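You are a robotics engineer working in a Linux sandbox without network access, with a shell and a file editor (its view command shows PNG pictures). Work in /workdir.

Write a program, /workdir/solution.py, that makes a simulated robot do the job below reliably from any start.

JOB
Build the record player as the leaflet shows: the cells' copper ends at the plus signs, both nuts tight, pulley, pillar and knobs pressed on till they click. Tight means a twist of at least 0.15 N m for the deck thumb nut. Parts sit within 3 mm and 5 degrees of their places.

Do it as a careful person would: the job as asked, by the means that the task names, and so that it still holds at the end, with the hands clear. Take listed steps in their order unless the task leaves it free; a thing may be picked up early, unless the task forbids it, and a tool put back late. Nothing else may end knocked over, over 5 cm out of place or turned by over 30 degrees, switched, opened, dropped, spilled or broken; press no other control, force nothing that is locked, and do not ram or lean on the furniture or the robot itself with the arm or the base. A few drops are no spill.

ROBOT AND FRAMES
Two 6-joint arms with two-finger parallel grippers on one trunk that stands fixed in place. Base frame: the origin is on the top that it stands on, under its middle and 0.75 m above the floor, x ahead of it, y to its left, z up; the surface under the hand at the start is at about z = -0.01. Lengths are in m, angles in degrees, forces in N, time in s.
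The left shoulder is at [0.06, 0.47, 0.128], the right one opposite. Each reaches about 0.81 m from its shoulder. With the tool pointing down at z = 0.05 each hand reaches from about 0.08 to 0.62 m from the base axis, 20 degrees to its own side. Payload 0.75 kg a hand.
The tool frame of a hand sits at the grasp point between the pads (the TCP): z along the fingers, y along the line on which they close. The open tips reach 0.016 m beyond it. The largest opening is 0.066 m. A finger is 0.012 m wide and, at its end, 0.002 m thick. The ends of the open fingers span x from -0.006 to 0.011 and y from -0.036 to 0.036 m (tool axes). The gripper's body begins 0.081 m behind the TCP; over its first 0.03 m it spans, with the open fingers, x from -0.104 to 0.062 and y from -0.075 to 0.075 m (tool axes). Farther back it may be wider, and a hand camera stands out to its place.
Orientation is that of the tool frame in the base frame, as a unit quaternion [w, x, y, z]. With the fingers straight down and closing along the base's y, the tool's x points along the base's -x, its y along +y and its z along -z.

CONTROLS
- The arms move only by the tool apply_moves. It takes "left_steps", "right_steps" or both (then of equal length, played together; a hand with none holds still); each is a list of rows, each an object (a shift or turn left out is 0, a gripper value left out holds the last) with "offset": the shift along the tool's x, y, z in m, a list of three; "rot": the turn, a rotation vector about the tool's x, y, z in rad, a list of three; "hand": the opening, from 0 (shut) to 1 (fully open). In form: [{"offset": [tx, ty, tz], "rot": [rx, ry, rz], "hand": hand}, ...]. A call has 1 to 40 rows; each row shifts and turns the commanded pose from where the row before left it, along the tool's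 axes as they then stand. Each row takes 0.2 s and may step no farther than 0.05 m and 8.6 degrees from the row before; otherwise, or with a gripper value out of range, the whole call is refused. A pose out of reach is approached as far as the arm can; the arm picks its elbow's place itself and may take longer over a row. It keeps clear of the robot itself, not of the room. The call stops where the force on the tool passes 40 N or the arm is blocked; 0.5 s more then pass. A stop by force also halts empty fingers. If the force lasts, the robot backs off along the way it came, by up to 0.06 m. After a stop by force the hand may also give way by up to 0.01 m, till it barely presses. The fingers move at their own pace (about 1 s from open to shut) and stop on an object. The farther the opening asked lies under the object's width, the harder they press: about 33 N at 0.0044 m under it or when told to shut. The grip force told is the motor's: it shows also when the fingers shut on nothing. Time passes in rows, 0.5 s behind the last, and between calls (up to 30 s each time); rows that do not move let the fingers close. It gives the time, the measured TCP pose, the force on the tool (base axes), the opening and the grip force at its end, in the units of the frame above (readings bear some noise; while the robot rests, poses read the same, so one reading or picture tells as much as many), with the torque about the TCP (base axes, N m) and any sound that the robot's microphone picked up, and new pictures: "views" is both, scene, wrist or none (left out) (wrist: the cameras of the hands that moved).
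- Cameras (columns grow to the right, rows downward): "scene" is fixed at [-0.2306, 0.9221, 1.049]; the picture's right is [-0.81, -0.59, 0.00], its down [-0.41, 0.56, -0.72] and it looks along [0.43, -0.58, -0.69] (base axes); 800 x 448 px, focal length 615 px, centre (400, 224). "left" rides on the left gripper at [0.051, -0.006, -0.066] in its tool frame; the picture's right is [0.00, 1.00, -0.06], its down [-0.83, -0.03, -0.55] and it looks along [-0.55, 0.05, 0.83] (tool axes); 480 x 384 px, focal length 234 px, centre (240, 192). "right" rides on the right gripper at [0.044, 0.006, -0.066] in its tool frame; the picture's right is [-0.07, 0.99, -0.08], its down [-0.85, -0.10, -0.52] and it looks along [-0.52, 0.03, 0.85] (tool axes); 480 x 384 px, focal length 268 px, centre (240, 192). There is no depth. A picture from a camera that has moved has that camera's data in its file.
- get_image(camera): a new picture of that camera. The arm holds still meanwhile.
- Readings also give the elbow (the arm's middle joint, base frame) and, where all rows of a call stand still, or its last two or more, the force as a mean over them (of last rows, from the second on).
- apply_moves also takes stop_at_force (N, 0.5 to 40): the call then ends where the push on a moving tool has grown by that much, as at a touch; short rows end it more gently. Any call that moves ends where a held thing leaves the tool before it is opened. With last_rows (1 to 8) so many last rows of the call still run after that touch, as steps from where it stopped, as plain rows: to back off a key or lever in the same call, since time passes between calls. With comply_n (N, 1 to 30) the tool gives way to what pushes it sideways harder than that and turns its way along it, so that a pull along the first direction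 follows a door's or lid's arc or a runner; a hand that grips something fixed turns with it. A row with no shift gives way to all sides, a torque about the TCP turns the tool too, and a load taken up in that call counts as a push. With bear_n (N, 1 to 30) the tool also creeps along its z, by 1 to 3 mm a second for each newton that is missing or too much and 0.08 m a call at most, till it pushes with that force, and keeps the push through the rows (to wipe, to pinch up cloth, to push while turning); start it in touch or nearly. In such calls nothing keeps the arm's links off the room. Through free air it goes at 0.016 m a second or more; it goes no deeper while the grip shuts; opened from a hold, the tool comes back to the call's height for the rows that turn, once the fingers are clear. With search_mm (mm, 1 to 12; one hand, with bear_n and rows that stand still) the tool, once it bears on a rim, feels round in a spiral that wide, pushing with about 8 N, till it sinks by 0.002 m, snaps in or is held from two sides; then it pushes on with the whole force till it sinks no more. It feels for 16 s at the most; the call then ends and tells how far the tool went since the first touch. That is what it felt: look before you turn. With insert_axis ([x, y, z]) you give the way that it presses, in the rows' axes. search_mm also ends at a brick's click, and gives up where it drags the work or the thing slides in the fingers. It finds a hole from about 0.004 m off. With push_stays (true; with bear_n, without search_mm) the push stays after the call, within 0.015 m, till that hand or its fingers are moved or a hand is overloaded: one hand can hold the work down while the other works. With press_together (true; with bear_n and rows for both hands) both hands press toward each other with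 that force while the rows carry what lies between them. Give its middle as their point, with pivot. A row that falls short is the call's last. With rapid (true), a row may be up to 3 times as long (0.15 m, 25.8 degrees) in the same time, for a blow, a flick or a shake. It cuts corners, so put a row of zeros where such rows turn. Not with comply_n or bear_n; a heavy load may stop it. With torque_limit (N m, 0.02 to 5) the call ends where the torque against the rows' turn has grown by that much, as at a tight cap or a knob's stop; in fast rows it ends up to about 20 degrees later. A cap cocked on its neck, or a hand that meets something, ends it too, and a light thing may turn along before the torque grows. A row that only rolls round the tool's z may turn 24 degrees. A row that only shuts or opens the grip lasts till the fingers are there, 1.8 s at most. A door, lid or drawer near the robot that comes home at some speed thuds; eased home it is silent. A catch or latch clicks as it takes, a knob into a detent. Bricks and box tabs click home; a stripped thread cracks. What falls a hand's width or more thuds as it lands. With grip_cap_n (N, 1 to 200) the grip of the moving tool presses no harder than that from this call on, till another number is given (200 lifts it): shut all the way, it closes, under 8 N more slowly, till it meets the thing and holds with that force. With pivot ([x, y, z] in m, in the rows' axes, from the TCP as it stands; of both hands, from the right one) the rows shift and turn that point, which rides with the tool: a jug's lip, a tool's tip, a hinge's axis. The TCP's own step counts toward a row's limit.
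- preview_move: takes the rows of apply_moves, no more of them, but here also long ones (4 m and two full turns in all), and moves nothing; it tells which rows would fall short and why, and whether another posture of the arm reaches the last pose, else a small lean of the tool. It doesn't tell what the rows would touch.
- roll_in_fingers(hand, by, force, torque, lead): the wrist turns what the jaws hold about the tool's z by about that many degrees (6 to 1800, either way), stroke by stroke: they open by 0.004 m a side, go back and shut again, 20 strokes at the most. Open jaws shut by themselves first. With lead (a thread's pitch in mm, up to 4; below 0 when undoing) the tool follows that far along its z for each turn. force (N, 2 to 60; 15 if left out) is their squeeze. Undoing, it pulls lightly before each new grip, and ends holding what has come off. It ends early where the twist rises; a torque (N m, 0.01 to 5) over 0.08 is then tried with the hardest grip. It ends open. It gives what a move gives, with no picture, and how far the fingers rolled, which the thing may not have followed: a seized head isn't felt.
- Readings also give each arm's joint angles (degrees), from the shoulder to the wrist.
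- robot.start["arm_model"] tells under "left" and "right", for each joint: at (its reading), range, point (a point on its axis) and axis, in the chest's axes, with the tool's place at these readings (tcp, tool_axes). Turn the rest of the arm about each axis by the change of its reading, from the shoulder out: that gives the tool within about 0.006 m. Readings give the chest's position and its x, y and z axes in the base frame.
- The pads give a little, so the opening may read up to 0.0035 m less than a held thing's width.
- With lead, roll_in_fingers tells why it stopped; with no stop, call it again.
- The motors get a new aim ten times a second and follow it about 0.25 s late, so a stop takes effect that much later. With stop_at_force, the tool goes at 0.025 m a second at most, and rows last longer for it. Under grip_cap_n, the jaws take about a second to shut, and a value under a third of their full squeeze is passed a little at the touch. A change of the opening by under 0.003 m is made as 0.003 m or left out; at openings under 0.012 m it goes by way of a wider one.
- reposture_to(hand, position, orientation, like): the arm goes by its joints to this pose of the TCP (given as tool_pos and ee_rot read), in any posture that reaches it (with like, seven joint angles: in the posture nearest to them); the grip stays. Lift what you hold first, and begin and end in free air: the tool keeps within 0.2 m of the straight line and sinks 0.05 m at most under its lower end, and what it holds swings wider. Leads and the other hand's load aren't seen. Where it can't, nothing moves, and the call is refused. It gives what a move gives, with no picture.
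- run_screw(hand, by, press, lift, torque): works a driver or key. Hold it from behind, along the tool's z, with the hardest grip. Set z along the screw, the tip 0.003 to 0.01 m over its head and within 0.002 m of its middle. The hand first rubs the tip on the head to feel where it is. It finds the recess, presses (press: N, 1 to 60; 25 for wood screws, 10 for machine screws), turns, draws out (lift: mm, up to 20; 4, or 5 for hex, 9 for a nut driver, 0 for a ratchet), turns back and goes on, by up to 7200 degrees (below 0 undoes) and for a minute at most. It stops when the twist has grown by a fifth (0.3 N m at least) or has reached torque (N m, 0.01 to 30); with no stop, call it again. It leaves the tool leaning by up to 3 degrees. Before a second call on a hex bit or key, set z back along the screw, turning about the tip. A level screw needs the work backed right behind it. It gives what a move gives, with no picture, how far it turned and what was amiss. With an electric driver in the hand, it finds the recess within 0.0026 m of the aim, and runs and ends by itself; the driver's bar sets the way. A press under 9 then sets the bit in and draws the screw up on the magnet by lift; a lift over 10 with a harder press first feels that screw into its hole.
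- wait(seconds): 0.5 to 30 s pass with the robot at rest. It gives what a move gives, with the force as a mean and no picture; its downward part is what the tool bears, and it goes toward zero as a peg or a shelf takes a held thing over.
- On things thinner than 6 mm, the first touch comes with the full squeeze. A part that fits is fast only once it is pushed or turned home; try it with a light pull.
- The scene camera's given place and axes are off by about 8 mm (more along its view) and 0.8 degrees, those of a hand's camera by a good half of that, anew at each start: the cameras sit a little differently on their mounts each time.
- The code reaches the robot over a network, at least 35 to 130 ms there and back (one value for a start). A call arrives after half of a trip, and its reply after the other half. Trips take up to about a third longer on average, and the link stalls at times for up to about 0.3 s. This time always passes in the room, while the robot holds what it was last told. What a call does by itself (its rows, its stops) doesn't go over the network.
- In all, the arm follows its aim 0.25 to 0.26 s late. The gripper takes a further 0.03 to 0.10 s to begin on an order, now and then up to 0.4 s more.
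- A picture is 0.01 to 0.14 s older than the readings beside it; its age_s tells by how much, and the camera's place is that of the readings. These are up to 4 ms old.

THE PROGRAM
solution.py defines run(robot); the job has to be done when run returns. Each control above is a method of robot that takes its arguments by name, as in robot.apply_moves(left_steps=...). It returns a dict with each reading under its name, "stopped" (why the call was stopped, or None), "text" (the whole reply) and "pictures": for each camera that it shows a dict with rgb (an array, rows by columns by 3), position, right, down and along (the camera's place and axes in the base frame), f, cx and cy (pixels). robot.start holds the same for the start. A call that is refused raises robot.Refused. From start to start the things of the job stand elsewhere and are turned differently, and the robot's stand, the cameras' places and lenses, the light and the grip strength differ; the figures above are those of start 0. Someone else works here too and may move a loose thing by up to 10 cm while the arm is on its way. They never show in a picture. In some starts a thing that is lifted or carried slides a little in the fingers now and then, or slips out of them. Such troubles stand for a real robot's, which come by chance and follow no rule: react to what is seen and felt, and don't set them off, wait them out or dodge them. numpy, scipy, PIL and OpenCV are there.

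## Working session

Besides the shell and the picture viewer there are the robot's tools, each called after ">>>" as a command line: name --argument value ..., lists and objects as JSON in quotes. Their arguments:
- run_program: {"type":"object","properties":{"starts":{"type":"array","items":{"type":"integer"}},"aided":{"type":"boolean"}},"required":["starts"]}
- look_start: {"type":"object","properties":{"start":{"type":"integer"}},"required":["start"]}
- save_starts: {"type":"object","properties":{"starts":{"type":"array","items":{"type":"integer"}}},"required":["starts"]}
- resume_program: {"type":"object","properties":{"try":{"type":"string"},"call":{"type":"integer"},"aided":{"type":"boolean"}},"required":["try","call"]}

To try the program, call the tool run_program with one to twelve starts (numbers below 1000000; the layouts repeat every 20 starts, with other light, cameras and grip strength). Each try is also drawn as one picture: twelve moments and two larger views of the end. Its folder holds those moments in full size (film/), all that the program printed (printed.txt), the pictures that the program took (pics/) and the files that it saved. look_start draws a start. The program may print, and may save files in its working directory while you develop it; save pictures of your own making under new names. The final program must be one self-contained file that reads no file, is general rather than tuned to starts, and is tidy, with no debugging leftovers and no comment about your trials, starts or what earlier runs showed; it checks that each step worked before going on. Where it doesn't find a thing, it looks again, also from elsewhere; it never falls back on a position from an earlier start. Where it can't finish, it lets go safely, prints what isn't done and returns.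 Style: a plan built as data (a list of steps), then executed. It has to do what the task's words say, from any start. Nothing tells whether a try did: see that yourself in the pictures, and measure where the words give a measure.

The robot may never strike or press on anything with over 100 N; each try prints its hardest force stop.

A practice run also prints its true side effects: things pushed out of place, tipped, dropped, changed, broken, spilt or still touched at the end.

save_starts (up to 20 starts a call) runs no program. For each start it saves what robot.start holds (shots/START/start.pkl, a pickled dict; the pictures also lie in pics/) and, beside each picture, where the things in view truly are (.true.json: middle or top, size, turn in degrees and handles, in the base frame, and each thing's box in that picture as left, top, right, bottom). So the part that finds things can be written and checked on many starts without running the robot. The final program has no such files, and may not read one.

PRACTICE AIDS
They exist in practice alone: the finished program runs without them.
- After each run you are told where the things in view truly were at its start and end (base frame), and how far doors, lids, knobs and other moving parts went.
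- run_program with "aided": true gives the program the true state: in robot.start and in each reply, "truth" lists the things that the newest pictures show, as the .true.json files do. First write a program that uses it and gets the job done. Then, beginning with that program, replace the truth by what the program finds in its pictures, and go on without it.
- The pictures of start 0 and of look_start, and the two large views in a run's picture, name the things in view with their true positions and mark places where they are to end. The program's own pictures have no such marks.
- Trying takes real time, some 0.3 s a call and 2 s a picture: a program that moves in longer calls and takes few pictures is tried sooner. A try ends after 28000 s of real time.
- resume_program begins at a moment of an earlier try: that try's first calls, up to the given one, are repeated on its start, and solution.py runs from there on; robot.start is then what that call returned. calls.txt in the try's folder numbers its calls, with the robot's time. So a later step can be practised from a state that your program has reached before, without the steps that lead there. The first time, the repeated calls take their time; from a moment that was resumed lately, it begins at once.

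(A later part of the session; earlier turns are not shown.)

```bash
cd /workdir && cat dev/pk.py; python3 dev/pk.py 5 $(ls -d runs/03[34]_start* | sed 's/runs.//; s/_start/\//') | cut -c1-200; python3 dev/pk.py 6 $(ls -d runs/03[34]_start* | sed 's/runs.//; s/_start/\//') | cut -c1-200
```

```text
import sys,re
for a in sys.argv[2:]:
    r,s=a.split('/'); L=open(f'/workdir/runs/{r}_start{s}/out.txt').read().split('STEP ')
    for blk in [b for b in L if b.startswith(sys.argv[1]+' ')]:
        print('==',a); prev=None; low=[]
        for l in blk.splitlines():
            m=re.match(r'      c \[(\S+) (\S+) (\S+)\]',l)
            if m:
                p=tuple(map(float,m.groups()))
                if prev and p[2]>prev[2]+0.8 and falling: low.append('(%.1f %.1f %.1f)'%prev)
                falling=not prev or p[2]<=prev[2]+0.3; prev=p
            else:
                if low: print('    lows',*low); low=[]
                prev=None; print(l[:140])
== 033/61
5 first nut tight call 291 t 590.6 real 531
  measure nut  0.72 moved [-0.0 0.2 0.3] tilt 0 pic 78
    follow [0.1 -0.5 0.2] 0.30 pic 79
  picked right lean 0 off [-0.3 0.0 0.4] w 22.4/23.8 28N
    grip moved [-0.1 -0.0 -0.1] [-0.0 -0.3 -0.0] pic 80
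    sight deck 0.77 [-0.5 1.4 0.1]
    grip moved [0.1 0.0 -0.1] [0.0 -0.3 -0.0] pic 81
    sight deck 0.77 [0.2 -0.4 0.1]
  IN pecks 1 at [0.1 -0.8 -5.4] lean 1
  bore 7.0  went 0.0 left 10.2 F 10
    sight deck 0.72 [-0.4 0.4 0.1]
  measure nut  0.77 moved [0.4 -0.1 0.5] tilt 0 pic 83
  rise 6.6
  truth nut [121.9 -82.2 64.1] tilt 0 yaw -80.0 case [0.359, -0.002] -101.0
    follow [-0.4 0.2 0.2] 0.35 pic 84
    follow [0.5 -0.1 0.0] 0.21 pic 85
   TEXT stopped in row 13 (right hand): the torque grew by the amount asked
      n roll 66.1 twist -0.05 [-0.9 -0.9 -0.1] w22.7 28N [265.1 -102.6 62.9]
      n roll 67.8 twist 0.08 [0.0 -1.1 -0.5] w22.7 28N [265.1 -102.6 62.9]
      n roll 70.4 twist 0.05 [1.8 1.3 -0.2] w22.7 28N [265.1 -102.6 62.9]
      n roll 72.7 twist 0.08 [0.5 -0.1 -0.7] w22.7 28N [265.1 -102.5 62.9]
      n roll 75.1 twist 0.11 [-1.0 0.3 0.2] w22.7 28N [265.1 -102.5 62.9]
      n roll 81.3 twist 0.08 [1.0 0.8 1.1] w22.7 28N [265.1 -102.6 62.7]
      n roll 87.0 twist 0.09 [0.1 -1.0 1.7] w22.7 28N [265.1 -102.6 62.7]
      n roll 93.2 twist 0.10 [0.0 0.1 -0.8] w22.7 28N [265.2 -102.6 62.7]
      n roll 99.0 twist 0.13 [0.1 0.6 -1.5] w22.7 28N [265.2 -102.5 62.7]
      n roll 105.2 twist 0.16 [0.7 2.9 2.3] w22.7 28N [265.3 -102.4 62.7]
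      n roll 111.2 twist 0.09 [0.7 1.1 0.1] w22.7 28N [265.4 -102.5 62.7]
      n roll 117.4 twist 0.13 [0.6 0.4 1.7] w22.7 28N [265.6 -102.5 62.8]
      n roll 123.4 twist 0.12 [2.4 2.7 0.4] w22.7 28N [265.6 -102.5 62.8]
      n roll 129.2 twist 0.11 [1.6 2.9 -0.2] w22.7 28N [265.6 -102.5 62.8]
      n roll 135.1 twist 0.16 [4.1 5.9 2.2] w22.7 28N [265.4 -102.4 62.7]
      n roll 140.9 twist 0.11 [1.4 2.1 -0.1] w22.7 28N [265.4 -102.5 62.7]
      n roll 147.0 twist 0.12 [1.9 2.4 -0.8] w22.7 28N [265.7 -102.5 62.8]
      n roll 152.8 twist 0.12 [1.0 1.5 -0.4] w22.7 28N [265.8 -102.5 62.8]
      n roll 158.9 twist 0.13 [1.3 1.2 -0.4] w22.7 28N [265.6 -102.5 62.5]
      n roll 165.0 twist 0.14 [1.9 3.7 0.8] w22.7 28N [265.7 -102.4 62.5]
  tighten 0.04 idle 0.12 after 99 deg x -0.3 w 22.7
    follow [0.1 0.1 0.0] 0.14 pic 86
      n roll 160.4 twist 0.12 [-1.7 -6.6 -0.8] w22.4 28N [265.5 -103.6 61.8]
    follow [0.2 -0.1 0.0] 0.21 pic 87
      n roll 160.1 twist 0.14 [-3.3 -7.8 0.5] w22.1 28N [265.2 -103.1 61.9]
    follow [-0.5 0.4 0.0] 0.15 pic 88
      n roll 160.0 twist 0.11 [-4.6 -10.1 1.1] w22.7 28N [265.0 -102.8 60.2]
    follow [-0.3 0.3 0.0] 0.18 pic 89
      n roll 160.3 twist 0.13 [-2.9 -5.3 2.6] w22.4 28N [265.3 -101.4 60.1]
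    follow [-0.1 0.1 -0.0] 0.16 pic 90
      n roll 160.3 twist 0.09 [-2.2 -4.7 0.3] w22.1 28N [265.1 -102.3 57.7]
    follow [0.0 -0.2 0.0] 0.16 pic 91
      n roll -157.7 twist 0.18 [0.5 -1.3 -2.1] w22.7 28N [264.2 -103.0 57.4]
      n roll -155.1 twist 0.15 [0.9 1.6 -3.0] w22.7 28N [264.2 -103.1 57.4]
      n roll -152.4 twist 0.11 [0.9 0.6 -3.7] w22.7 28N [264.2 -103.0 57.4]
      n roll -149.9 twist 0.11 [-0.2 -1.0 -2.5] w22.7 28N [264.2 -103.0 57.5]
      n roll -144.0 twist 0.17 [1.2 2.6 -2.4] w22.7 28N [264.2 -102.8 57.5]
      n roll -138.2 twist 0.17 [1.8 3.4 -1.1] w22.7 28N [264.1 -102.7 57.4]
      n roll -132.1 twist 0.15 [-0.7 -0.9 -3.8] w22.7 28N [264.0 -102.7 57.4]
      n roll -126.2 twist 0.15 [0.9 1.5 -3.0] w22.7 28N [263.9 -102.5 57.5]
      n roll -120.2 twist 0.15 [0.6 1.7 -4.1] w22.7 28N [263.8 -102.4 57.5]
      n roll -114.4 twist 0.13 [0.8 0.9 -4.3] w22.7 28N [263.8 -102.5 57.5]
      n roll -108.1 twist 0.15 [0.9 1.1 -4.7] w22.7 28N [263.9 -102.4 57.5]
      n roll -102.3 twist 0.18 [2.2 3.6 -2.9] w22.7 28N [263.9 -102.2 57.5]
      n roll -96.1 twist 0.12 [1.5 3.3 -3.9] w22.7 28N [263.8 -102.1 57.5]
      n roll -89.9 twist 0.11 [1.6 3.0 -3.4] w22.7 28N [263.8 -102.1 57.5]
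      n roll -83.9 twist 0.11 [2.9 3.6 -4.4] w22.7 28N [263.9 -102.0 57.5]
      n roll -78.1 twist 0.15 [2.1 1.7 -4.9] w22.7 28N [264.0 -101.9 57.5]
      n roll -72.2 twist 0.15 [4.3 4.8 -2.5] w22.7 27N [264.1 -101.9 57.5]
      n roll -65.9 twist 0.11 [2.1 3.8 -3.7] w22.7 28N [264.2 -101.7 57.4]
      n roll -60.0 twist 0.10 [2.4 3.0 -3.2] w22.7 29N [264.2 -101.6 57.4]
      n roll -53.7 twist 0.11 [-0.2 -1.4 -6.4] w22.7 28N [264.3 -101.8 57.6]
      n roll -48.0 twist 0.09 [0.5 1.1 -3.0] w22.7 28N [264.5 -101.8 57.6]
      n roll -42.0 twist 0.07 [2.6 2.9 -2.7] w22.7 28N [264.6 -101.9 57.4]
      n roll -35.8 twist 0.09 [1.8 3.0 -2.3] w22.7 28N [264.7 -101.9 57.4]
      n roll -29.9 twist 0.10 [0.9 -0.8 -1.6] w22.7 28N [264.6 -101.8 57.4]
      n roll -23.8 twist 0.08 [2.0 0.8 -2.3] w22.7 28N [264.8 -101.7 57.4]
      n roll -17.8 twist 0.08 [3.1 2.2 -0.8] w22.7 28N [264.9 -101.7 57.6]
      n roll -11.8 twist 0.09 [1.3 2.2 -1.2] w22.7 28N [265.0 -101.8 57.7]
      n roll -5.5 twist 0.07 [1.9 0.9 -0.1] w22.7 28N [265.2 -101.9 57.7]
      n roll 0.6 twist 0.09 [1.7 2.0 -0.8] w22.7 28N [265.3 -101.9 57.6]
      n roll 6.5 twist 0.06 [0.8 -0.1 -1.4] w22.7 28N [265.3 -101.7 57.6]
      n roll 12.5 twist 0.10 [0.5 -1.0 -2.6] w22.7 28N [265.4 -101.7 57.6]
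      n roll 18.5 twist 0.07 [1.1 -0.2 -1.0] w22.7 28N [265.3 -101.8 57.5]
      n roll 24.6 twist 0.08 [1.1 1.1 -1.9] w22.7 28N [265.3 -101.9 57.6]
      n roll 30.8 twist 0.08 [2.7 3.3 -1.0] w22.7 28N [265.6 -102.1 57.6]
      n roll 36.6 twist 0.06 [2.6 2.7 -2.5] w22.7 28N [265.6 -102.2 57.6]
      n roll 42.7 twist 0.09 [0.3 0.1 -2.8] w22.7 28N [265.6 -102.2 57.5]
      n roll 48.5 twist 0.09 [1.8 -1.1 -3.4] w22.7 28N [265.6 -102.3 57.5]
      n roll 54.7 twist 0.08 [1.0 -0.9 -2.7] w22.7 28N [265.7 -102.5 57.5]
      n roll 60.6 twist 0.07 [0.3 -0.9 -4.2] w22.7 28N [265.7 -102.6 57.5]
      n roll 66.8 twist 0.06 [0.3 -3.2 -4.6] w22.7 28N [265.7 -102.5 57.3]
      n roll 72.6 twist 0.12 [0.3 -0.1 -5.0] w22.7 28N [265.7 -102.6 57.4]
      n roll 78.5 twist 0.13 [0.4 -0.6 -4.6] w22.7 28N [265.7 -102.4 57.6]
      n roll 85.0 twist 0.05 [-0.4 -2.5 -4.7] w22.7 28N [265.6 -102.4 57.6]
      n roll 90.7 twist 0.12 [0.0 -0.2 -4.6] w22.7 28N [265.6 -102.9 57.3]
      n roll 96.5 twist 0.12 [1.0 1.5 -2.4] w22.7 28N [265.5 -102.9 57.3]
      n roll 102.7 twist 0.12 [0.3 0.1 -2.7] w22.7 28N [265.4 -102.9 57.6]
      n roll 108.3 twist 0.10 [0.8 1.5 -1.9] w22.7 28N [265.4 -103.0 57.6]
      n roll 114.4 twist 0.12 [1.2 1.3 -1.4] w22.7 28N [265.5 -103.1 57.3]
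      n roll 120.3 twist 0.13 [-0.5 -1.7 -2.2] w22.7 28N [265.3 -103.2 57.4]
      n roll 126.1 twist 0.14 [-0.9 -1.3 -1.6] w22.7 29N [265.3 -103.1 57.5]
      n roll 132.4 twist 0.14 [0.3 -0.1 -2.3] w22.7 28N [265.2 -103.1 57.5]
      n roll 138.4 twist 0.11 [-0.6 -1.6 -1.5] w22.7 28N [265.0 -103.1 57.4]
      n roll 144.5 twist 0.07 [0.2 -1.4 -1.1] w22.7 28N [265.0 -103.2 57.4]
      n roll 150.4 twist 0.15 [0.5 0.0 -0.7] w22.7 28N [265.0 -103.3 57.4]
      n roll 156.2 twist 0.13 [1.0 0.1 -2.3] w22.7 28N [264.9 -103.3 57.4]
      n roll 162.4 twist 0.10 [-0.2 0.3 -1.5] w22.7 28N [264.7 -103.4 57.2]
  tighten 0.06 idle 0.12 after 322 deg x 1.1 w 22.7
    follow [-0.3 0.0 -0.0] 0.16 pic 92
      n roll -157.7 twist 0.14 [-0.6 -1.6 -3.2] w22.7 29N [264.1 -103.1 57.7]
      n roll -155.1 twist 0.13 [1.3 0.4 -2.7] w22.7 28N [264.0 -103.0 57.7]
      n roll -152.4 twist 0.15 [-0.1 -1.0 -2.8] w22.7 28N [264.0 -103.1 57.7]
      n roll -150.2 twist 0.10 [0.6 0.2 -2.9] w22.7 28N [264.0 -103.1 57.7]
      n roll -144.1 twist 0.12 [2.5 3.6 -1.8] w22.7 28N [264.0 -102.9 57.6]
      n roll -138.2 twist 0.15 [1.4 1.8 -3.2] w22.7 28N [264.0 -102.8 57.6]
      n roll -132.3 twist 0.12 [0.5 1.8 -3.0] w22.7 28N [264.0 -102.8 57.8]
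      n roll -126.6 twist 0.13 [0.5 1.6 -4.3] w22.7 28N [263.9 -102.8 57.8]
      n roll -120.2 twist 0.14 [0.7 0.4 -3.7] w22.7 28N [263.9 -102.8 57.8]
      n roll -114.5 twist 0.14 [1.3 1.4 -4.5] w22.7 28N [263.9 -102.7 57.8]
      n roll -108.2 twist 0.13 [1.0 1.9 -5.3] w22.7 28N [263.9 -102.5 57.7]
      n roll -102.6 twist 0.09 [0.7 2.3 -5.0] w22.7 28N [263.9 -102.4 57.7]
      n roll -96.5 twist 0.12 [0.1 0.6 -4.6] w22.7 28N [263.8 -102.5 57.6]
      n roll -90.5 twist 0.11 [1.9 3.1 -2.7] w22.7 28N [263.8 -102.4 57.6]
      n roll -84.4 twist 0.13 [2.7 3.0 -2.2] w22.7 28N [263.9 -102.2 57.7]
      n roll -78.2 twist 0.11 [1.5 0.8 -2.4] w22.7 28N [263.9 -102.1 57.7]
      n roll -72.5 twist 0.09 [1.6 1.0 -3.1] w22.7 28N [264.0 -102.1 57.7]
      n roll -66.2 twist 0.13 [0.0 -0.3 -2.4] w22.7 28N [264.0 -102.1 57.7]
      n roll -60.0 twist 0.08 [0.6 -0.5 -2.6] w22.7 28N [264.1 -101.9 57.7]
      n roll -54.1 twist 0.08 [-1.2 -2.7 -3.0] w22.7 29N [264.1 -101.9 57.8]
      n roll -48.1 twist 0.09 [-0.2 -1.4 -2.4] w22.7 28N [264.3 -101.8 57.6]
      n roll -42.0 twist 0.09 [1.6 1.1 -0.5] w22.7 28N [264.5 -101.8 57.6]
      n roll -36.0 twist 0.12 [-0.5 -0.8 -1.6] w22.7 28N [264.5 -101.9 57.7]
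      n roll -29.7 twist 0.06 [0.5 1.6 -2.9] w22.7 28N [264.5 -101.9 57.7]
      n roll -24.0 twist 0.10 [2.2 3.8 -0.5] w22.7 28N [264.7 -101.6 57.9]
      n roll -17.8 twist 0.07 [1.0 2.6 -1.0] w22.7 28N [264.8 -101.6 57.9]
      n roll -11.9 twist 0.13 [-0.2 -0.3 -3.3] w22.7 28N [264.8 -101.8 57.7]
      n roll -5.8 twist 0.15 [0.6 2.2 -2.0] w22.7 28N [264.9 -101.8 57.7]
      n roll 0.5 twist 0.15 [-1.3 -0.5 -4.9] w22.7 29N [264.7 -102.3 57.7]
      n roll 6.0 twist 0.12 [2.1 1.9 0.2] w22.4 28N [264.6 -102.4 57.7]
      n roll 11.8 twist 0.26 [3.0 2.2 0.3] w22.4 28N [264.5 -102.7 57.8]
      n roll 14.5 twist 0.24 [-0.2 -3.2 -4.3] w22.1 28N [264.4 -102.9 57.8]
      n roll 16.9 twist 0.26 [0.1 -3.4 -4.8] w22.1 28N [264.2 -103.0 57.8]
      n roll 19.2 twist 0.34 [-0.6 -2.7 -2.9] w22.4 28N [264.1 -102.9 57.8]
      n roll 21.9 twist 0.37 [2.1 2.6 0.4] w22.4 28N [264.4 -102.8 57.8]
      n roll 24.0 twist 0.38 [0.0 -0.6 -2.0] w22.4 28N [264.2 -102.8 57.8]
      n roll 26.7 twist 0.42 [-1.6 -0.3 -0.1] w22.4 28N [264.1 -102.8 57.8]
  tighten 0.28 idle 0.12 after 186 deg x -0.8 w 22.4
    follow [0.1 -0.4 0.0] 0.17 pic 93
      n roll -158.8 twist 0.24 [2.4 3.8 0.1] w22.1 28N [264.6 -102.7 56.4]
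      n roll -156.7 twist 0.40 [-1.4 -1.6 -0.8] w22.4 28N [264.4 -102.8 56.5]
      n roll -154.2 twist 0.36 [-0.2 0.4 -1.6] w22.4 28N [264.4 -103.0 56.6]
  tighten 0.26 idle 0.12 after 6 deg x 0.5 w 22.4
  measure deck  0.77 moved [-0.4 -0.1 -0.1] tilt 0 pic 95
>> Done: first nut tight
== 033/63
5 first nut tight call 317 t 653.9 real 588
  measure nut  0.77 moved [0.0 0.1 0.1] tilt 0 pic 89
    follow [-0.1 -0.3 0.3] 0.11 pic 90
  picked right lean 0 off [-0.7 0.0 0.4] w 22.6/23.9 33N
    grip moved [-0.0 -0.1 0.0] [0.0 -0.1 0.0] pic 91
    sight deck 0.64 [0.7 0.3 0.5]
    grip moved [-0.0 -0.1 0.0] [0.0 0.0 0.0] pic 92
    sight deck 0.64 [0.1 -0.2 -0.1]
    lows (0.2 0.1 -0.8)
  IN pecks 2 at [-0.2 0.0 -4.9] lean 0
  bore 7.0  went 1.6 left 9.2 F 11
    sight deck 0.75 [0.1 -0.1 0.2]
  measure nut  0.76 moved [-0.1 0.2 -0.3] tilt 0 pic 94
  rise 4.6
  truth nut [122.5 -83.0 62.8] tilt 0 yaw -11.0 case [0.391, 0.033] -81.0
    follow [-0.2 0.0 0.2] 0.25 pic 95
    follow [0.0 0.0 0.0] 0.14 pic 96
      n roll 159.6 twist 0.12 [-4.2 -6.1 -0.2] w22.2 33N [332.0 -96.0 65.9]
    follow [0.3 -0.1 0.1] 0.15 pic 97
      n roll 159.8 twist 0.11 [-5.5 -8.9 1.4] w22.6 33N [331.9 -97.1 64.8]
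    follow [-0.0 0.1 0.1] 0.12 pic 98
      n roll 160.0 twist 0.14 [-3.6 -6.9 -0.2] w22.6 34N [332.1 -95.9 64.0]
    follow [-0.3 0.1 0.0] 0.14 pic 99
      n roll 160.3 twist 0.13 [-2.1 -6.1 -2.0] w22.2 32N [332.3 -95.7 63.8]
    follow [-0.0 -0.1 0.0] 0.16 pic 100
      n roll -158.3 twist 0.13 [2.6 4.1 1.4] w22.6 33N [331.4 -96.3 63.2]
      n roll -155.9 twist 0.19 [3.3 3.7 -0.2] w22.6 34N [331.5 -96.2 63.3]
      n roll -153.4 twist 0.13 [2.9 3.4 1.0] w22.6 33N [331.4 -96.2 63.2]
      n roll -151.0 twist 0.12 [2.5 3.8 0.2] w22.6 33N [331.3 -96.1 63.3]
      n roll -144.9 twist 0.15 [2.1 4.0 -0.4] w22.6 32N [331.2 -96.1 63.3]
      n roll -138.8 twist 0.14 [2.4 2.8 -1.0] w22.6 33N [331.4 -96.1 63.4]
      n roll -133.1 twist 0.12 [2.8 4.9 0.6] w22.6 33N [331.3 -96.2 63.3]
      n roll -127.0 twist 0.13 [5.4 7.9 3.3] w22.6 33N [331.3 -95.9 63.2]
      n roll -121.2 twist 0.15 [-1.9 -3.2 -4.5] w22.6 33N [331.2 -95.8 63.3]
      n roll -115.2 twist 0.13 [-1.6 -1.9 -5.7] w22.6 33N [331.2 -95.9 63.3]
      n roll -109.2 twist 0.17 [-0.7 -2.0 -4.9] w22.6 33N [331.1 -95.9 63.3]
      n roll -103.1 twist 0.21 [-2.1 -2.1 -5.0] w22.6 33N [331.3 -95.8 63.1]
      n roll -100.3 twist 0.11 [1.8 2.3 -2.7] w22.6 33N [331.3 -95.8 63.1]
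      n roll -98.2 twist 0.20 [2.2 2.5 -2.7] w22.6 33N [331.2 -95.7 63.1]
      n roll -95.6 twist 0.14 [-1.7 -3.2 -4.8] w22.6 33N [331.2 -95.6 63.1]
      n roll -93.1 twist 0.17 [0.4 0.2 -5.2] w22.6 33N [331.2 -95.5 63.3]
      n roll -90.5 twist 0.17 [-0.3 0.3 -5.3] w22.6 33N [331.0 -95.5 63.3]
      n roll -87.8 twist 0.14 [1.4 3.3 -4.6] w22.6 33N [331.0 -95.5 63.3]
      n roll -85.5 twist 0.15 [2.1 3.9 -4.2] w22.6 34N [331.0 -95.4 63.3]
      n roll -83.0 twist 0.19 [-0.7 -0.4 -6.6] w22.6 33N [330.9 -95.5 63.2]
      n roll -76.9 twist 0.13 [2.1 2.6 -5.3] w22.6 33N [330.9 -95.5 63.3]
      n roll -71.0 twist 0.12 [-0.3 1.0 -3.6] w22.6 33N [330.5 -95.5 63.1]
      n roll -64.9 twist 0.14 [1.5 0.5 -5.3] w22.6 33N [330.6 -95.5 63.3]
      n roll -58.6 twist 0.15 [2.3 3.8 -5.2] w22.6 33N [330.6 -95.4 63.3]
      n roll -52.8 twist 0.13 [2.9 2.7 -5.1] w22.6 32N [330.4 -95.4 63.3]
      n roll -46.7 twist 0.09 [1.9 2.6 -5.9] w22.6 33N [330.1 -95.2 63.1]
      n roll -40.7 twist 0.14 [1.0 0.1 -5.9] w22.6 33N [330.1 -95.1 63.1]
      n roll -34.8 twist 0.11 [1.0 1.0 -5.5] w22.6 33N [330.0 -95.1 62.9]
      n roll -28.7 twist 0.14 [-1.0 -1.0 -5.8] w22.6 33N [329.9 -95.1 62.9]
      n roll -22.5 twist 0.09 [1.0 0.7 -5.9] w22.6 33N [329.8 -95.0 63.1]
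      n roll -16.6 twist 0.14 [-1.7 -3.2 -5.7] w22.6 33N [329.9 -95.0 63.1]
      n roll -10.5 twist 0.10 [0.3 -0.2 -6.4] w22.6 33N [330.0 -95.2 63.1]
      n roll -4.5 twist 0.10 [-1.8 -2.4 -5.6] w22.6 33N [330.1 -95.2 63.1]
      n roll 1.3 twist 0.07 [-1.7 -2.1 -2.7] w22.6 33N [330.0 -95.4 63.0]
      n roll 7.5 twist 0.12 [-0.5 0.3 -3.8] w22.6 33N [330.1 -95.4 63.0]
      n roll 13.5 twist 0.13 [-1.7 -2.4 -3.7] w22.6 34N [330.3 -95.3 63.1]
< truncated lines 230-7359 >
...7.2 115.9 68.4]
      n roll 132.1 twist 0.14 [-1.3 0.5 -4.0] w22.9 33N [457.3 115.7 68.3]
      n roll 138.3 twist 0.13 [-2.5 1.1 -2.6] w22.9 33N [457.3 115.6 68.3]
      n roll 144.2 twist 0.11 [0.3 -0.5 -0.7] w22.9 32N [457.4 115.8 68.4]
      n roll 150.1 twist 0.10 [0.3 -1.5 -2.2] w22.9 33N [457.4 115.8 68.4]
      n roll 156.1 twist 0.11 [5.4 -3.9 2.4] w22.9 33N [457.4 115.6 68.2]
      n roll 162.3 twist 0.12 [2.0 -2.7 1.3] w22.9 33N [457.4 115.7 68.2]
  tighten 0.04 idle 0.10 after 322 deg x 0.3 w 22.9
    follow [0.0 -0.1 -0.0] 0.19 pic 112
      n roll -158.4 twist 0.10 [6.1 -4.9 1.4] w23.0 33N [457.2 116.2 69.6]
      n roll -156.1 twist 0.06 [4.8 -4.5 -0.2] w23.0 33N [457.3 116.2 69.7]
      n roll -153.5 twist 0.11 [5.5 -4.6 0.6] w23.0 33N [457.3 116.2 69.6]
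      n roll -151.1 twist 0.10 [-5.6 4.7 -1.2] w23.0 33N [457.3 116.3 69.9]
      n roll -144.7 twist 0.13 [-2.4 2.5 -0.2] w23.0 33N [457.3 116.3 69.9]
      n roll -138.8 twist 0.13 [-2.5 2.9 -0.3] w23.0 33N [457.1 116.3 69.9]
      n roll -132.9 twist 0.10 [0.1 0.1 0.7] w23.0 33N [457.1 116.4 69.8]
      n roll -127.1 twist 0.13 [0.0 0.0 0.8] w23.0 33N [457.1 116.4 69.8]
      n roll -121.0 twist 0.18 [0.2 0.2 1.1] w23.0 34N [457.1 116.4 69.7]
      n roll -118.8 twist 0.24 [1.2 -0.6 0.0] w23.0 33N [457.1 116.2 69.7]
      n roll -116.3 twist 0.28 [-0.8 -1.0 -0.6] w23.0 33N [457.1 116.3 69.7]
      n roll -113.7 twist 0.28 [-0.5 -0.2 0.3] w23.0 33N [457.2 116.2 69.7]
      n roll -111.2 twist 0.33 [-0.2 -1.3 -0.2] w23.0 33N [457.1 116.3 70.0]
      n roll -108.9 twist 0.38 [0.3 -0.6 -0.2] w23.0 33N [457.2 116.3 70.0]
      n roll -106.6 twist 0.43 [0.1 -0.8 0.1] w23.0 33N [457.3 116.3 70.0]
  tighten 0.30 idle 0.10 after 54 deg x 0.4 w 23.0
  measure deck  0.62 moved [-0.8 1.4 0.2] tilt 0 pic 114
>> Done: second nut tight
== 034/74
6 second nut tight call 604 t 962.3 real 1664
  measure nut  0.59 moved [-0.5 0.1 0.2] tilt 0 pic 111
    follow [0.1 -0.4 0.4] 0.19 pic 112
  picked right lean 0 off [-0.1 0.0 -0.6] w 23.1/24.7 33N
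  put down at [117.1 -48.0 7.1] tilt 0
    grip moved [0.4 -0.1 0.1] [0.0 -0.4 -0.0] pic 113
  measure nut  0.69 moved [0.1 -0.4 -0.3] tilt 0 pic 115
    follow [-0.4 0.5 -0.1] 0.18 pic 116
  picked left lean 0 off [1.0 -0.0 0.7] w 23.7/24.7 33N
    grip moved [-0.2 0.0 0.1] [0.1 -0.4 0.0] pic 117
    sight deck 0.74 [-0.3 0.1 1.1]
    grip moved [-0.1 0.0 -0.0] [0.0 -0.4 0.0] pic 118
    sight deck 0.91 [-0.1 0.1 0.0]
  IN pecks 1 at [-0.4 0.8 -6.5] lean 1
  bore 7.0  went 0.1 left 9.5 F 10
    sight deck 0.69 [0.5 -0.6 -0.8]
  measure nut  0.67 moved [0.2 0.4 0.7] tilt 0 pic 120
  rise 7.0
  truth nut [121.7 -83.1 57.6] tilt 0 yaw 97.0 case [0.327, 0.039] -104.0
  truth nut [-120.7 83.4 64.7] tilt 0 yaw -175.0 case [0.327, 0.039] -104.0
    follow [-0.3 0.0 -0.1] 0.14 pic 121
    follow [0.6 -0.6 -0.1] 0.29 pic 122
   TEXT stopped in row 8 (left hand): the torque grew by the amount asked
      n roll -45.9 twist -0.09 [-2.2 1.1 1.2] w23.1 33N [434.3 133.1 71.5]
      n roll -44.7 twist 0.09 [0.0 1.1 0.6] w23.1 33N [434.3 133.0 71.5]
      n roll -41.9 twist 0.08 [-1.6 1.2 -0.8] w23.1 33N [434.3 133.1 71.5]
      n roll -39.4 twist 0.06 [-1.1 -0.1 -0.9] w23.1 33N [434.2 133.1 71.4]
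      n roll -37.1 twist 0.13 [-0.4 0.1 -0.6] w23.1 33N [434.2 133.2 71.5]
      n roll -30.8 twist 0.09 [-2.6 1.0 -2.9] w23.1 33N [434.5 133.2 71.5]
      n roll -25.1 twist 0.12 [1.2 -1.2 -2.2] w23.1 33N [434.5 133.3 71.5]
      n roll -18.7 twist 0.09 [-2.4 1.5 -1.5] w23.1 33N [434.4 133.2 71.3]
      n roll -13.2 twist 0.15 [-0.3 -1.1 -1.1] w23.1 33N [434.5 133.2 71.3]
      n roll -6.8 twist 0.11 [-0.8 0.7 -1.8] w23.1 32N [434.4 133.2 71.5]
      n roll -0.9 twist 0.12 [-3.7 3.3 -3.7] w23.1 33N [434.5 133.3 71.4]
      n roll 5.1 twist 0.08 [1.9 -1.8 0.9] w23.1 33N [434.5 133.2 71.4]
      n roll 11.1 twist 0.07 [-1.7 2.2 -1.9] w23.1 33N [434.5 133.3 71.3]
      n roll 17.2 twist 0.08 [-3.2 3.4 -2.2] w23.1 33N [434.5 133.2 71.3]
      n roll 23.3 twist 0.14 [-2.6 2.7 -2.7] w23.1 33N [434.5 133.3 71.3]
      n roll 28.9 twist 0.13 [-1.6 0.4 -1.0] w23.1 33N [434.3 133.3 71.4]
      n roll 35.2 twist 0.14 [-3.4 2.8 -2.6] w23.1 33N [434.3 133.3 71.3]
      n roll 41.3 twist 0.12 [0.1 -0.5 -1.5] w23.1 33N [434.5 133.4 71.3]
      n roll 47.3 twist 0.15 [2.3 -1.9 2.7] w23.1 32N [434.6 133.4 71.2]
      n roll 53.3 twist 0.11 [1.9 -3.2 1.4] w23.1 34N [434.7 133.5 71.4]
      n roll 59.5 twist 0.09 [1.3 -1.0 0.1] w23.1 33N [434.6 133.4 71.4]
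      n roll 65.2 twist 0.08 [-0.6 1.3 -0.5] w23.1 34N [434.9 133.5 71.3]
      n roll 71.2 twist 0.14 [1.2 -0.8 -0.7] w23.1 33N [434.9 133.5 71.2]
      n roll 77.4 twist 0.13 [-3.5 3.2 -3.7] w23.1 33N [434.6 133.5 71.3]
      n roll 83.2 twist 0.16 [-2.5 2.4 -3.6] w23.1 33N [434.6 133.5 71.3]
      n roll 89.4 twist 0.14 [1.7 -1.4 -1.0] w23.1 33N [434.6 133.5 71.3]
      n roll 95.6 twist 0.14 [1.6 -1.2 -1.2] w23.1 32N [434.6 133.4 71.0]
      n roll 101.3 twist 0.17 [-2.6 0.8 -3.6] w23.1 33N [434.6 133.4 70.9]
      n roll 107.3 twist 0.17 [-0.4 0.2 -2.8] w23.1 33N [434.7 133.5 70.9]
      n roll 113.3 twist 0.12 [0.9 -0.1 -3.3] w23.1 33N [434.8 133.5 71.1]
      n roll 119.2 twist 0.15 [0.9 -0.5 -0.3] w23.1 33N [434.9 133.4 71.1]
      n roll 125.3 twist 0.14 [1.5 -1.6 -1.7] w23.1 33N [434.8 133.4 71.2]
      n roll 131.2 twist 0.16 [1.3 -1.1 0.0] w23.1 33N [434.8 133.4 71.1]
      n roll 137.2 twist 0.11 [1.7 -0.5 -0.6] w23.1 32N [434.9 133.3 71.2]
      n roll 143.2 twist 0.15 [-0.1 -0.2 -2.4] w23.1 33N [434.8 133.4 71.2]
      n roll 149.3 twist 0.11 [0.2 0.4 -0.9] w23.1 32N [434.9 133.2 71.1]
      n roll 155.2 twist 0.15 [0.2 -0.1 -0.8] w23.1 33N [434.8 133.2 71.1]
      n roll 161.3 twist 0.19 [0.6 -0.2 -0.2] w23.1 33N [434.9 133.4 71.0]
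  tighten 0.06 idle 0.12 after 207 deg x 0.6 w 23.1
    follow [-0.3 0.2 -0.0] 0.15 pic 123
      n roll 160.5 twist 0.13 [-7.8 6.4 0.3] w23.1 33N [434.9 133.2 70.6]
    follow [0.1 0.1 -0.1] 0.14 pic 124
      n roll 160.0 twist 0.10 [-8.7 7.4 0.3] w23.7 33N [434.2 133.4 68.8]
    follow [0.0 -0.2 -0.1] 0.15 pic 125
      n roll 160.5 twist 0.19 [-9.1 8.5 -1.2] w23.1 34N [434.2 133.6 67.5]
    follow [0.2 0.2 -0.1] 0.16 pic 126
      n roll 160.8 twist 0.14 [-9.0 8.4 -1.1] w23.4 33N [434.8 133.5 66.7]
    follow [-0.3 0.1 -0.0] 0.12 pic 127
      n roll 160.8 twist 0.16 [-9.1 9.0 -1.0] w23.4 34N [435.1 133.1 65.8]
    follow [0.2 0.1 -0.0] 0.13 pic 128
      n roll -157.6 twist 0.13 [1.0 -1.7 -0.7] w23.1 33N [434.7 133.7 64.7]
      n roll -155.0 twist 0.12 [1.4 -2.3 0.3] w23.1 33N [434.7 133.7 64.7]
      n roll -152.7 twist 0.12 [1.9 -0.8 -1.7] w23.1 33N [434.7 133.8 64.7]
      n roll -150.5 twist 0.14 [3.7 -2.8 0.5] w23.1 33N [434.6 133.6 64.7]
      n roll -144.1 twist 0.14 [-0.6 0.9 -2.0] w23.1 33N [434.6 133.5 64.6]
      n roll -138.4 twist 0.15 [0.2 -0.7 -3.1] w23.1 33N [434.9 133.7 64.8]
      n roll -132.5 twist 0.15 [1.0 -0.4 -3.5] w23.1 33N [435.0 133.7 64.9]
      n roll -126.5 twist 0.15 [0.9 -0.6 -4.3] w23.1 34N [435.0 133.6 64.7]
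      n roll -120.3 twist 0.15 [1.3 -0.5 -3.4] w23.1 34N [435.1 133.5 64.8]
      n roll -114.5 twist 0.15 [1.1 -0.7 -3.6] w23.1 33N [434.8 133.8 64.5]
      n roll -108.3 twist 0.13 [-0.4 0.7 -4.9] w23.1 33N [434.9 133.8 64.3]
      n roll -102.3 twist 0.14 [-0.1 -1.4 -3.5] w23.1 33N [435.2 133.7 64.5]
      n roll -96.4 twist 0.18 [1.1 -1.8 -4.0] w23.1 33N [435.2 133.7 64.6]
      n roll -90.3 twist 0.10 [-1.4 1.4 -4.1] w23.1 33N [435.3 133.5 64.5]
      n roll -84.4 twist 0.13 [-1.4 0.4 -5.1] w23.1 33N [435.3 133.5 64.5]
      n roll -78.5 twist 0.14 [1.9 -1.5 -3.8] w23.1 33N [435.3 133.4 64.5]
      n roll -72.3 twist 0.12 [-1.3 0.9 -4.1] w23.1 33N [435.3 133.4 64.4]
      n roll -66.3 twist 0.13 [-1.0 0.2 -4.0] w23.1 33N [435.2 133.4 64.3]
      n roll -60.1 twist 0.14 [0.6 0.0 -3.2] w23.1 33N [435.2 133.3 64.4]
      n roll -54.2 twist 0.18 [-0.6 0.6 -4.5] w23.1 33N [435.2 133.2 64.4]
      n roll -48.4 twist 0.14 [1.0 -1.3 -2.9] w23.1 33N [435.3 133.2 64.7]
      n roll -42.3 twist 0.15 [-1.5 1.1 -4.4] w23.1 33N [435.3 133.2 64.7]
      n roll -36.3 twist 0.13 [-2.4 1.2 -4.1] w23.1 33N [435.3 133.1 64.6]
      n roll -30.3 twist 0.14 [2.5 -1.0 -2.2] w23.1 33N [435.2 133.1 64.6]
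      n roll -24.2 twist 0.12 [0.6 0.3 -3.1] w23.1 33N [435.2 132.8 64.5]
      n roll -18.1 twist 0.10 [-0.4 0.0 -4.1] w23.1 32N [435.1 132.8 64.5]
      n roll -12.3 twist 0.11 [-1.6 1.0 -4.5] w23.1 33N [435.0 132.9 64.5]
      n roll -6.1 twist 0.11 [-4.4 2.7 -4.4] w23.1 33N [435.0 132.9 64.4]
      n roll -0.2 twist 0.16 [-0.9 0.8 -3.5] w23.1 33N [434.9 132.8 64.7]
      n roll 6.0 twist 0.17 [-1.9 2.4 -3.8] w23.1 33N [434.8 132.7 64.6]
      n roll 11.7 twist 0.18 [-2.2 1.4 -3.1] w23.1 33N [434.8 132.7 64.4]
      n roll 17.9 twist 0.11 [-1.8 2.3 -4.1] w23.1 33N [434.8 132.7 64.4]
      n roll 23.6 twist 0.14 [-0.9 0.4 -3.7] w23.1 33N [434.7 132.7 64.4]
      n roll 29.9 twist 0.14 [-3.3 1.9 -3.1] w23.1 34N [434.7 132.7 64.4]
      n roll 36.1 twist 0.14 [-2.0 2.0 -4.0] w22.9 33N [434.6 132.7 64.4]
      n roll 41.9 twist 0.19 [-2.8 1.2 -3.7] w22.9 33N [434.6 132.7 64.4]
      n roll 48.2 twist 0.16 [-4.1 2.6 -4.7] w22.9 33N [434.4 132.8 64.3]
      n roll 54.1 twist 0.18 [-2.8 1.8 -2.8] w22.9 33N [434.4 132.8 64.2]
      n roll 60.1 twist 0.17 [-2.3 3.2 -3.9] w22.9 33N [434.1 132.7 64.4]
      n roll 66.2 twist 0.17 [-4.5 4.0 -3.7] w22.9 33N [434.1 132.8 64.4]
      n roll 72.2 twist 0.11 [-4.3 2.9 -3.4] w22.9 32N [434.4 133.1 64.4]
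      n roll 78.3 twist 0.16 [-1.9 1.8 -3.7] w22.9 33N [434.3 133.1 64.4]
      n roll 84.1 twist 0.19 [-4.8 2.9 -2.8] w22.9 33N [434.0 132.9 64.5]
      n roll 90.2 twist 0.17 [-0.8 0.2 -1.7] w22.9 33N [434.1 133.0 64.5]
      n roll 96.1 twist 0.14 [-4.1 2.6 -3.3] w22.9 33N [434.0 133.0 64.5]
      n roll 102.2 twist 0.11 [-3.7 3.0 -2.4] w22.9 33N [433.9 133.0 64.2]
      n roll 108.2 twist 0.14 [-2.5 1.9 -2.6] w22.9 33N [433.9 133.2 64.2]
      n roll 114.2 twist 0.18 [-1.0 0.7 -1.4] w22.9 33N [434.0 133.3 64.3]
      n roll 119.9 twist 0.17 [-3.7 2.2 -2.8] w22.9 33N [434.0 133.3 64.3]
      n roll 126.1 twist 0.17 [-0.7 1.2 -1.7] w22.9 32N [434.0 133.6 64.3]
      n roll 131.8 twist 0.17 [-2.1 2.2 -3.0] w22.9 33N [434.2 133.6 64.3]
      n roll 137.9 twist 0.16 [-3.2 1.0 -3.1] w22.9 33N [434.0 133.5 64.3]
      n roll 144.2 twist 0.14 [-3.1 2.9 -2.0] w22.9 33N [434.0 133.5 64.3]
      n roll 150.2 twist 0.12 [-1.9 2.3 -2.9] w22.9 34N [434.3 133.8 64.2]
      n roll 155.7 twist 0.16 [-3.3 2.6 -3.6] w22.9 33N [434.3 133.9 64.2]
      n roll 162.1 twist 0.13 [1.4 -0.8 -0.3] w22.9 33N [434.2 133.6 64.0]
  tighten 0.06 idle 0.14 after 322 deg x 1.1 w 22.9
    follow [0.1 0.2 -0.0] 0.10 pic 129
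      n roll -157.6 twist 0.13 [7.2 -5.0 2.7] w23.4 33N [434.5 134.1 63.9]
      n roll -155.2 twist 0.14 [1.9 -3.2 0.4] w23.4 33N [434.6 134.1 63.8]
      n roll -152.9 twist 0.11 [2.3 -2.0 0.6] w23.4 33N [434.6 134.0 63.8]
      n roll -149.9 twist 0.15 [1.3 -1.1 0.5] w23.4 33N [434.8 133.9 63.9]
      n roll -144.3 twist 0.13 [0.1 -1.1 -1.6] w23.4 33N [434.9 133.8 63.9]
      n roll -138.6 twist 0.12 [-0.5 -1.8 -1.8] w23.4 32N [434.9 133.9 63.7]
      n roll -132.5 twist 0.13 [-0.4 0.3 -5.2] w23.4 33N [434.9 133.8 63.6]
      n roll -126.3 twist 0.16 [-1.7 1.2 -2.1] w23.4 33N [434.8 133.8 63.6]
      n roll -120.6 twist 0.17 [0.1 -0.6 -2.6] w23.4 33N [434.8 133.7 63.6]
      n roll -114.6 twist 0.13 [-0.6 0.9 -1.5] w23.4 33N [435.1 133.9 63.5]
      n roll -108.5 twist 0.17 [0.8 0.8 -3.3] w23.4 33N [435.1 133.9 63.5]
      n roll -102.3 twist 0.16 [-0.9 1.2 -3.8] w23.4 33N [435.3 133.8 63.8]
      n roll -96.7 twist 0.15 [1.4 -0.8 -1.0] w23.4 33N [435.3 133.7 63.8]
      n roll -90.3 twist 0.11 [0.7 -0.7 -1.9] w23.4 33N [435.3 133.7 63.6]
      n roll -84.4 twist 0.13 [-0.3 -0.5 -1.2] w23.4 33N [435.3 133.6 63.6]
      n roll -78.5 twist 0.13 [1.8 -1.8 -1.1] w23.4 33N [435.3 133.5 63.7]
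      n roll -72.4 twist 0.18 [2.5 -1.3 -0.8] w23.4 33N [435.3 133.4 63.7]
      n roll -66.6 twist 0.18 [1.4 -1.0 -1.7] w23.4 33N [435.3 133.4 63.6]
      n roll -60.4 twist 0.15 [1.0 -1.3 -1.2] w23.4 33N [435.2 133.4 63.6]
      n roll -54.5 twist 0.14 [4.2 -3.3 -0.8] w23.4 33N [435.3 133.3 63.6]
      n roll -48.5 twist 0.15 [4.2 -4.5 -1.5] w23.4 33N [435.3 133.3 63.6]
      n roll -42.3 twist 0.12 [2.0 -1.3 -3.1] w23.4 33N [435.2 133.2 63.5]
      n roll -36.1 twist 0.13 [2.8 -2.5 -2.5] w23.4 33N [435.1 133.1 63.6]
      n roll -30.2 twist 0.11 [0.4 0.0 -5.7] w23.4 33N [435.1 133.2 63.6]
      n roll -24.4 twist 0.15 [3.5 -3.4 0.1] w23.4 33N [435.1 133.1 63.5]
      n roll -18.2 twist 0.13 [2.5 -2.8 -1.4] w23.4 33N [435.1 133.0 63.5]
      n roll -12.4 twist 0.10 [2.3 -3.0 -2.7] w23.4 33N [435.1 133.0 63.5]
      n roll -6.2 twist 0.11 [4.1 -4.4 0.9] w23.4 33N [435.0 132.8 63.5]
      n roll -0.4 twist 0.10 [3.7 -2.3 -0.9] w23.4 33N [434.9 132.8 63.4]
      n roll 5.7 twist 0.15 [1.6 -0.7 -0.6] w23.4 33N [434.9 132.8 63.5]
      n roll 11.5 twist 0.12 [2.0 -1.3 -2.7] w23.4 33N [434.8 132.8 63.5]
      n roll 17.9 twist 0.13 [1.5 -1.6 -2.1] w23.4 34N [434.8 132.9 63.5]
      n roll 23.7 twist 0.16 [1.5 -1.5 -3.2] w23.4 33N [434.7 132.9 63.4]
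      n roll 30.1 twist 0.14 [1.0 -0.9 -1.5] w23.4 33N [434.6 132.7 63.6]
      n roll 36.0 twist 0.14 [-0.3 0.5 -1.5] w23.4 33N [434.6 132.8 63.6]
      n roll 41.8 twist 0.14 [1.6 -2.8 0.3] w23.4 33N [434.5 132.8 63.3]
      n roll 48.0 twist 0.15 [0.9 -0.7 -1.4] w23.4 33N [434.5 132.8 63.3]
      n roll 54.1 twist 0.10 [0.0 -0.7 -1.0] w23.1 33N [434.6 133.1 63.5]
      n roll 59.8 twist 0.13 [0.7 -1.8 -1.2] w23.1 33N [434.4 133.1 63.5]
      n roll 65.7 twist 0.15 [2.0 -2.6 -1.2] w23.1 33N [434.2 132.9 63.4]
      n roll 71.8 twist 0.14 [-0.5 -0.3 -0.8] w23.1 32N [434.3 132.9 63.5]
      n roll 78.2 twist 0.17 [-1.0 0.5 -0.9] w23.1 33N [434.2 133.0 63.4]
      n roll 84.3 twist 0.11 [-0.7 0.7 -1.1] w23.1 33N [434.1 133.1 63.4]
      n roll 90.1 twist 0.18 [0.5 -1.8 -0.3] w23.1 33N [433.9 132.8 63.4]
      n roll 95.8 twist 0.22 [-0.3 0.2 -1.0] w23.1 33N [433.8 132.9 63.4]
      n roll 98.6 twist 0.19 [-2.4 1.1 -1.2] w23.1 33N [433.7 133.0 63.4]
      n roll 100.9 twist 0.21 [0.4 -0.1 -1.0] w23.1 33N [434.1 133.4 63.5]
      n roll 103.2 twist 0.31 [-0.1 -1.0 0.1] w23.1 34N [434.1 133.3 63.5]
      n roll 105.7 twist 0.33 [4.0 -4.4 3.6] w23.1 32N [434.1 133.4 63.5]
      n roll 107.9 twist 0.34 [3.8 -4.2 3.2] w23.1 33N [434.1 133.4 63.5]
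      n roll 110.7 twist 0.39 [3.4 -4.4 3.2] w23.1 33N [434.1 133.5 63.5]
      n roll 113.1 twist 0.40 [2.7 -2.5 1.3] w23.1 33N [434.0 133.4 63.2]
  tighten 0.26 idle 0.14 after 273 deg x 1.1 w 23.1
    follow [0.1 -0.2 -0.0] 0.11 pic 130
      n roll -158.0 twist 0.40 [2.8 -2.4 -0.6] w23.1 33N [434.8 133.3 63.6]
      n roll -155.3 twist 0.45 [1.6 -1.2 0.2] w23.1 33N [434.9 133.2 63.6]
  tighten 0.29 idle 0.14 after 4 deg x 0.2 w 23.1
  measure deck  0.67 moved [0.1 0.9 -0.1] tilt 0 pic 132
>> Done: second nut tight
```

```bash
cd /workdir && cat dev/mv.py; sed -n '650,700p' runs/034_start68/calls.txt | tr '\n' ';' | cut -c1-900; python3 dev/show.py 4 360 034/68:112:nut 034/68:113 034/68:117:nut 034/68:118 
```

```text
exec(open('/workdir/dev/core.py').read())
r=sys.argv[1].split('/'); M=records(f'/workdir/runs/{r[0]}_start{r[1]}/moves.pkl')
rb=FakeRobot(int(r[1])%20); A={h:Arm(rb,h) for h in HANDS}
if len(sys.argv)>2:
    for i in range(int(sys.argv[2]),int(sys.argv[3])):
        n,q0,a0,aims,q,F,T,o,s,k=M[i]
        a=A[n]; aim=aims[-1] if len(aims) else a0
        print(i,n[0],len(aims),'q',np.round(q/DEG,1),'aim-q',np.round((aim+a.sag(q)-q)/DEG,1),'p',np.round(a.chain.tool(q)[:3,3]/MM,1),'F',np.round(F),'%.1f'%(o/MM))
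else:
    for i,(n,q0,a0,aims,q,F,T,o,s,k) in enumerate(M):
        aim=aims[-1] if len(aims) else a0; d=(aim+A[n].sag(q)-q)/DEG
        if abs(d[:5]).max()>2.5: print(i,n[0],np.round(d,1),end='; ')
650 1025.6 s get_image;651 1029.3 s apply_moves;652 1029.4 s get_image;653 1035.4 s apply_moves;654 1041.6 s apply_moves;655 1042.3 s reposture_to;656 1042.4 s get_image;657 1044.0 s apply_moves;658 1045.1 s apply_moves;659 1046.3 s apply_moves;660 1047.6 s apply_moves;661 1048.8 s apply_moves;662 1053.3 s apply_moves;663 1053.3 s get_image;664 1059.5 s apply_moves;665 1059.6 s get_image;666 1062.7 s apply_moves;667 1062.7 s get_image;668 1067.7 s apply_moves;669 1067.7 s get_image;670 1073.2 s apply_moves;671 1073.3 s get_image;672 1074.9 s apply_moves;673 1076.0 s apply_moves;674 1077.2 s apply_moves;675 1078.5 s apply_moves;676 1079.7 s apply_moves;677 1084.0 s apply_moves;678 1084.1 s get_image;679 1090.3 s apply_moves;680 1090.4 s get_image;681 1093.5 s apply_moves;682 1093.6 s get_image;683 1096.7 s apply_moves;684 1096.7 s get_image;685 1105.5 s apply_moves;686 1106.2 s apply_move
```

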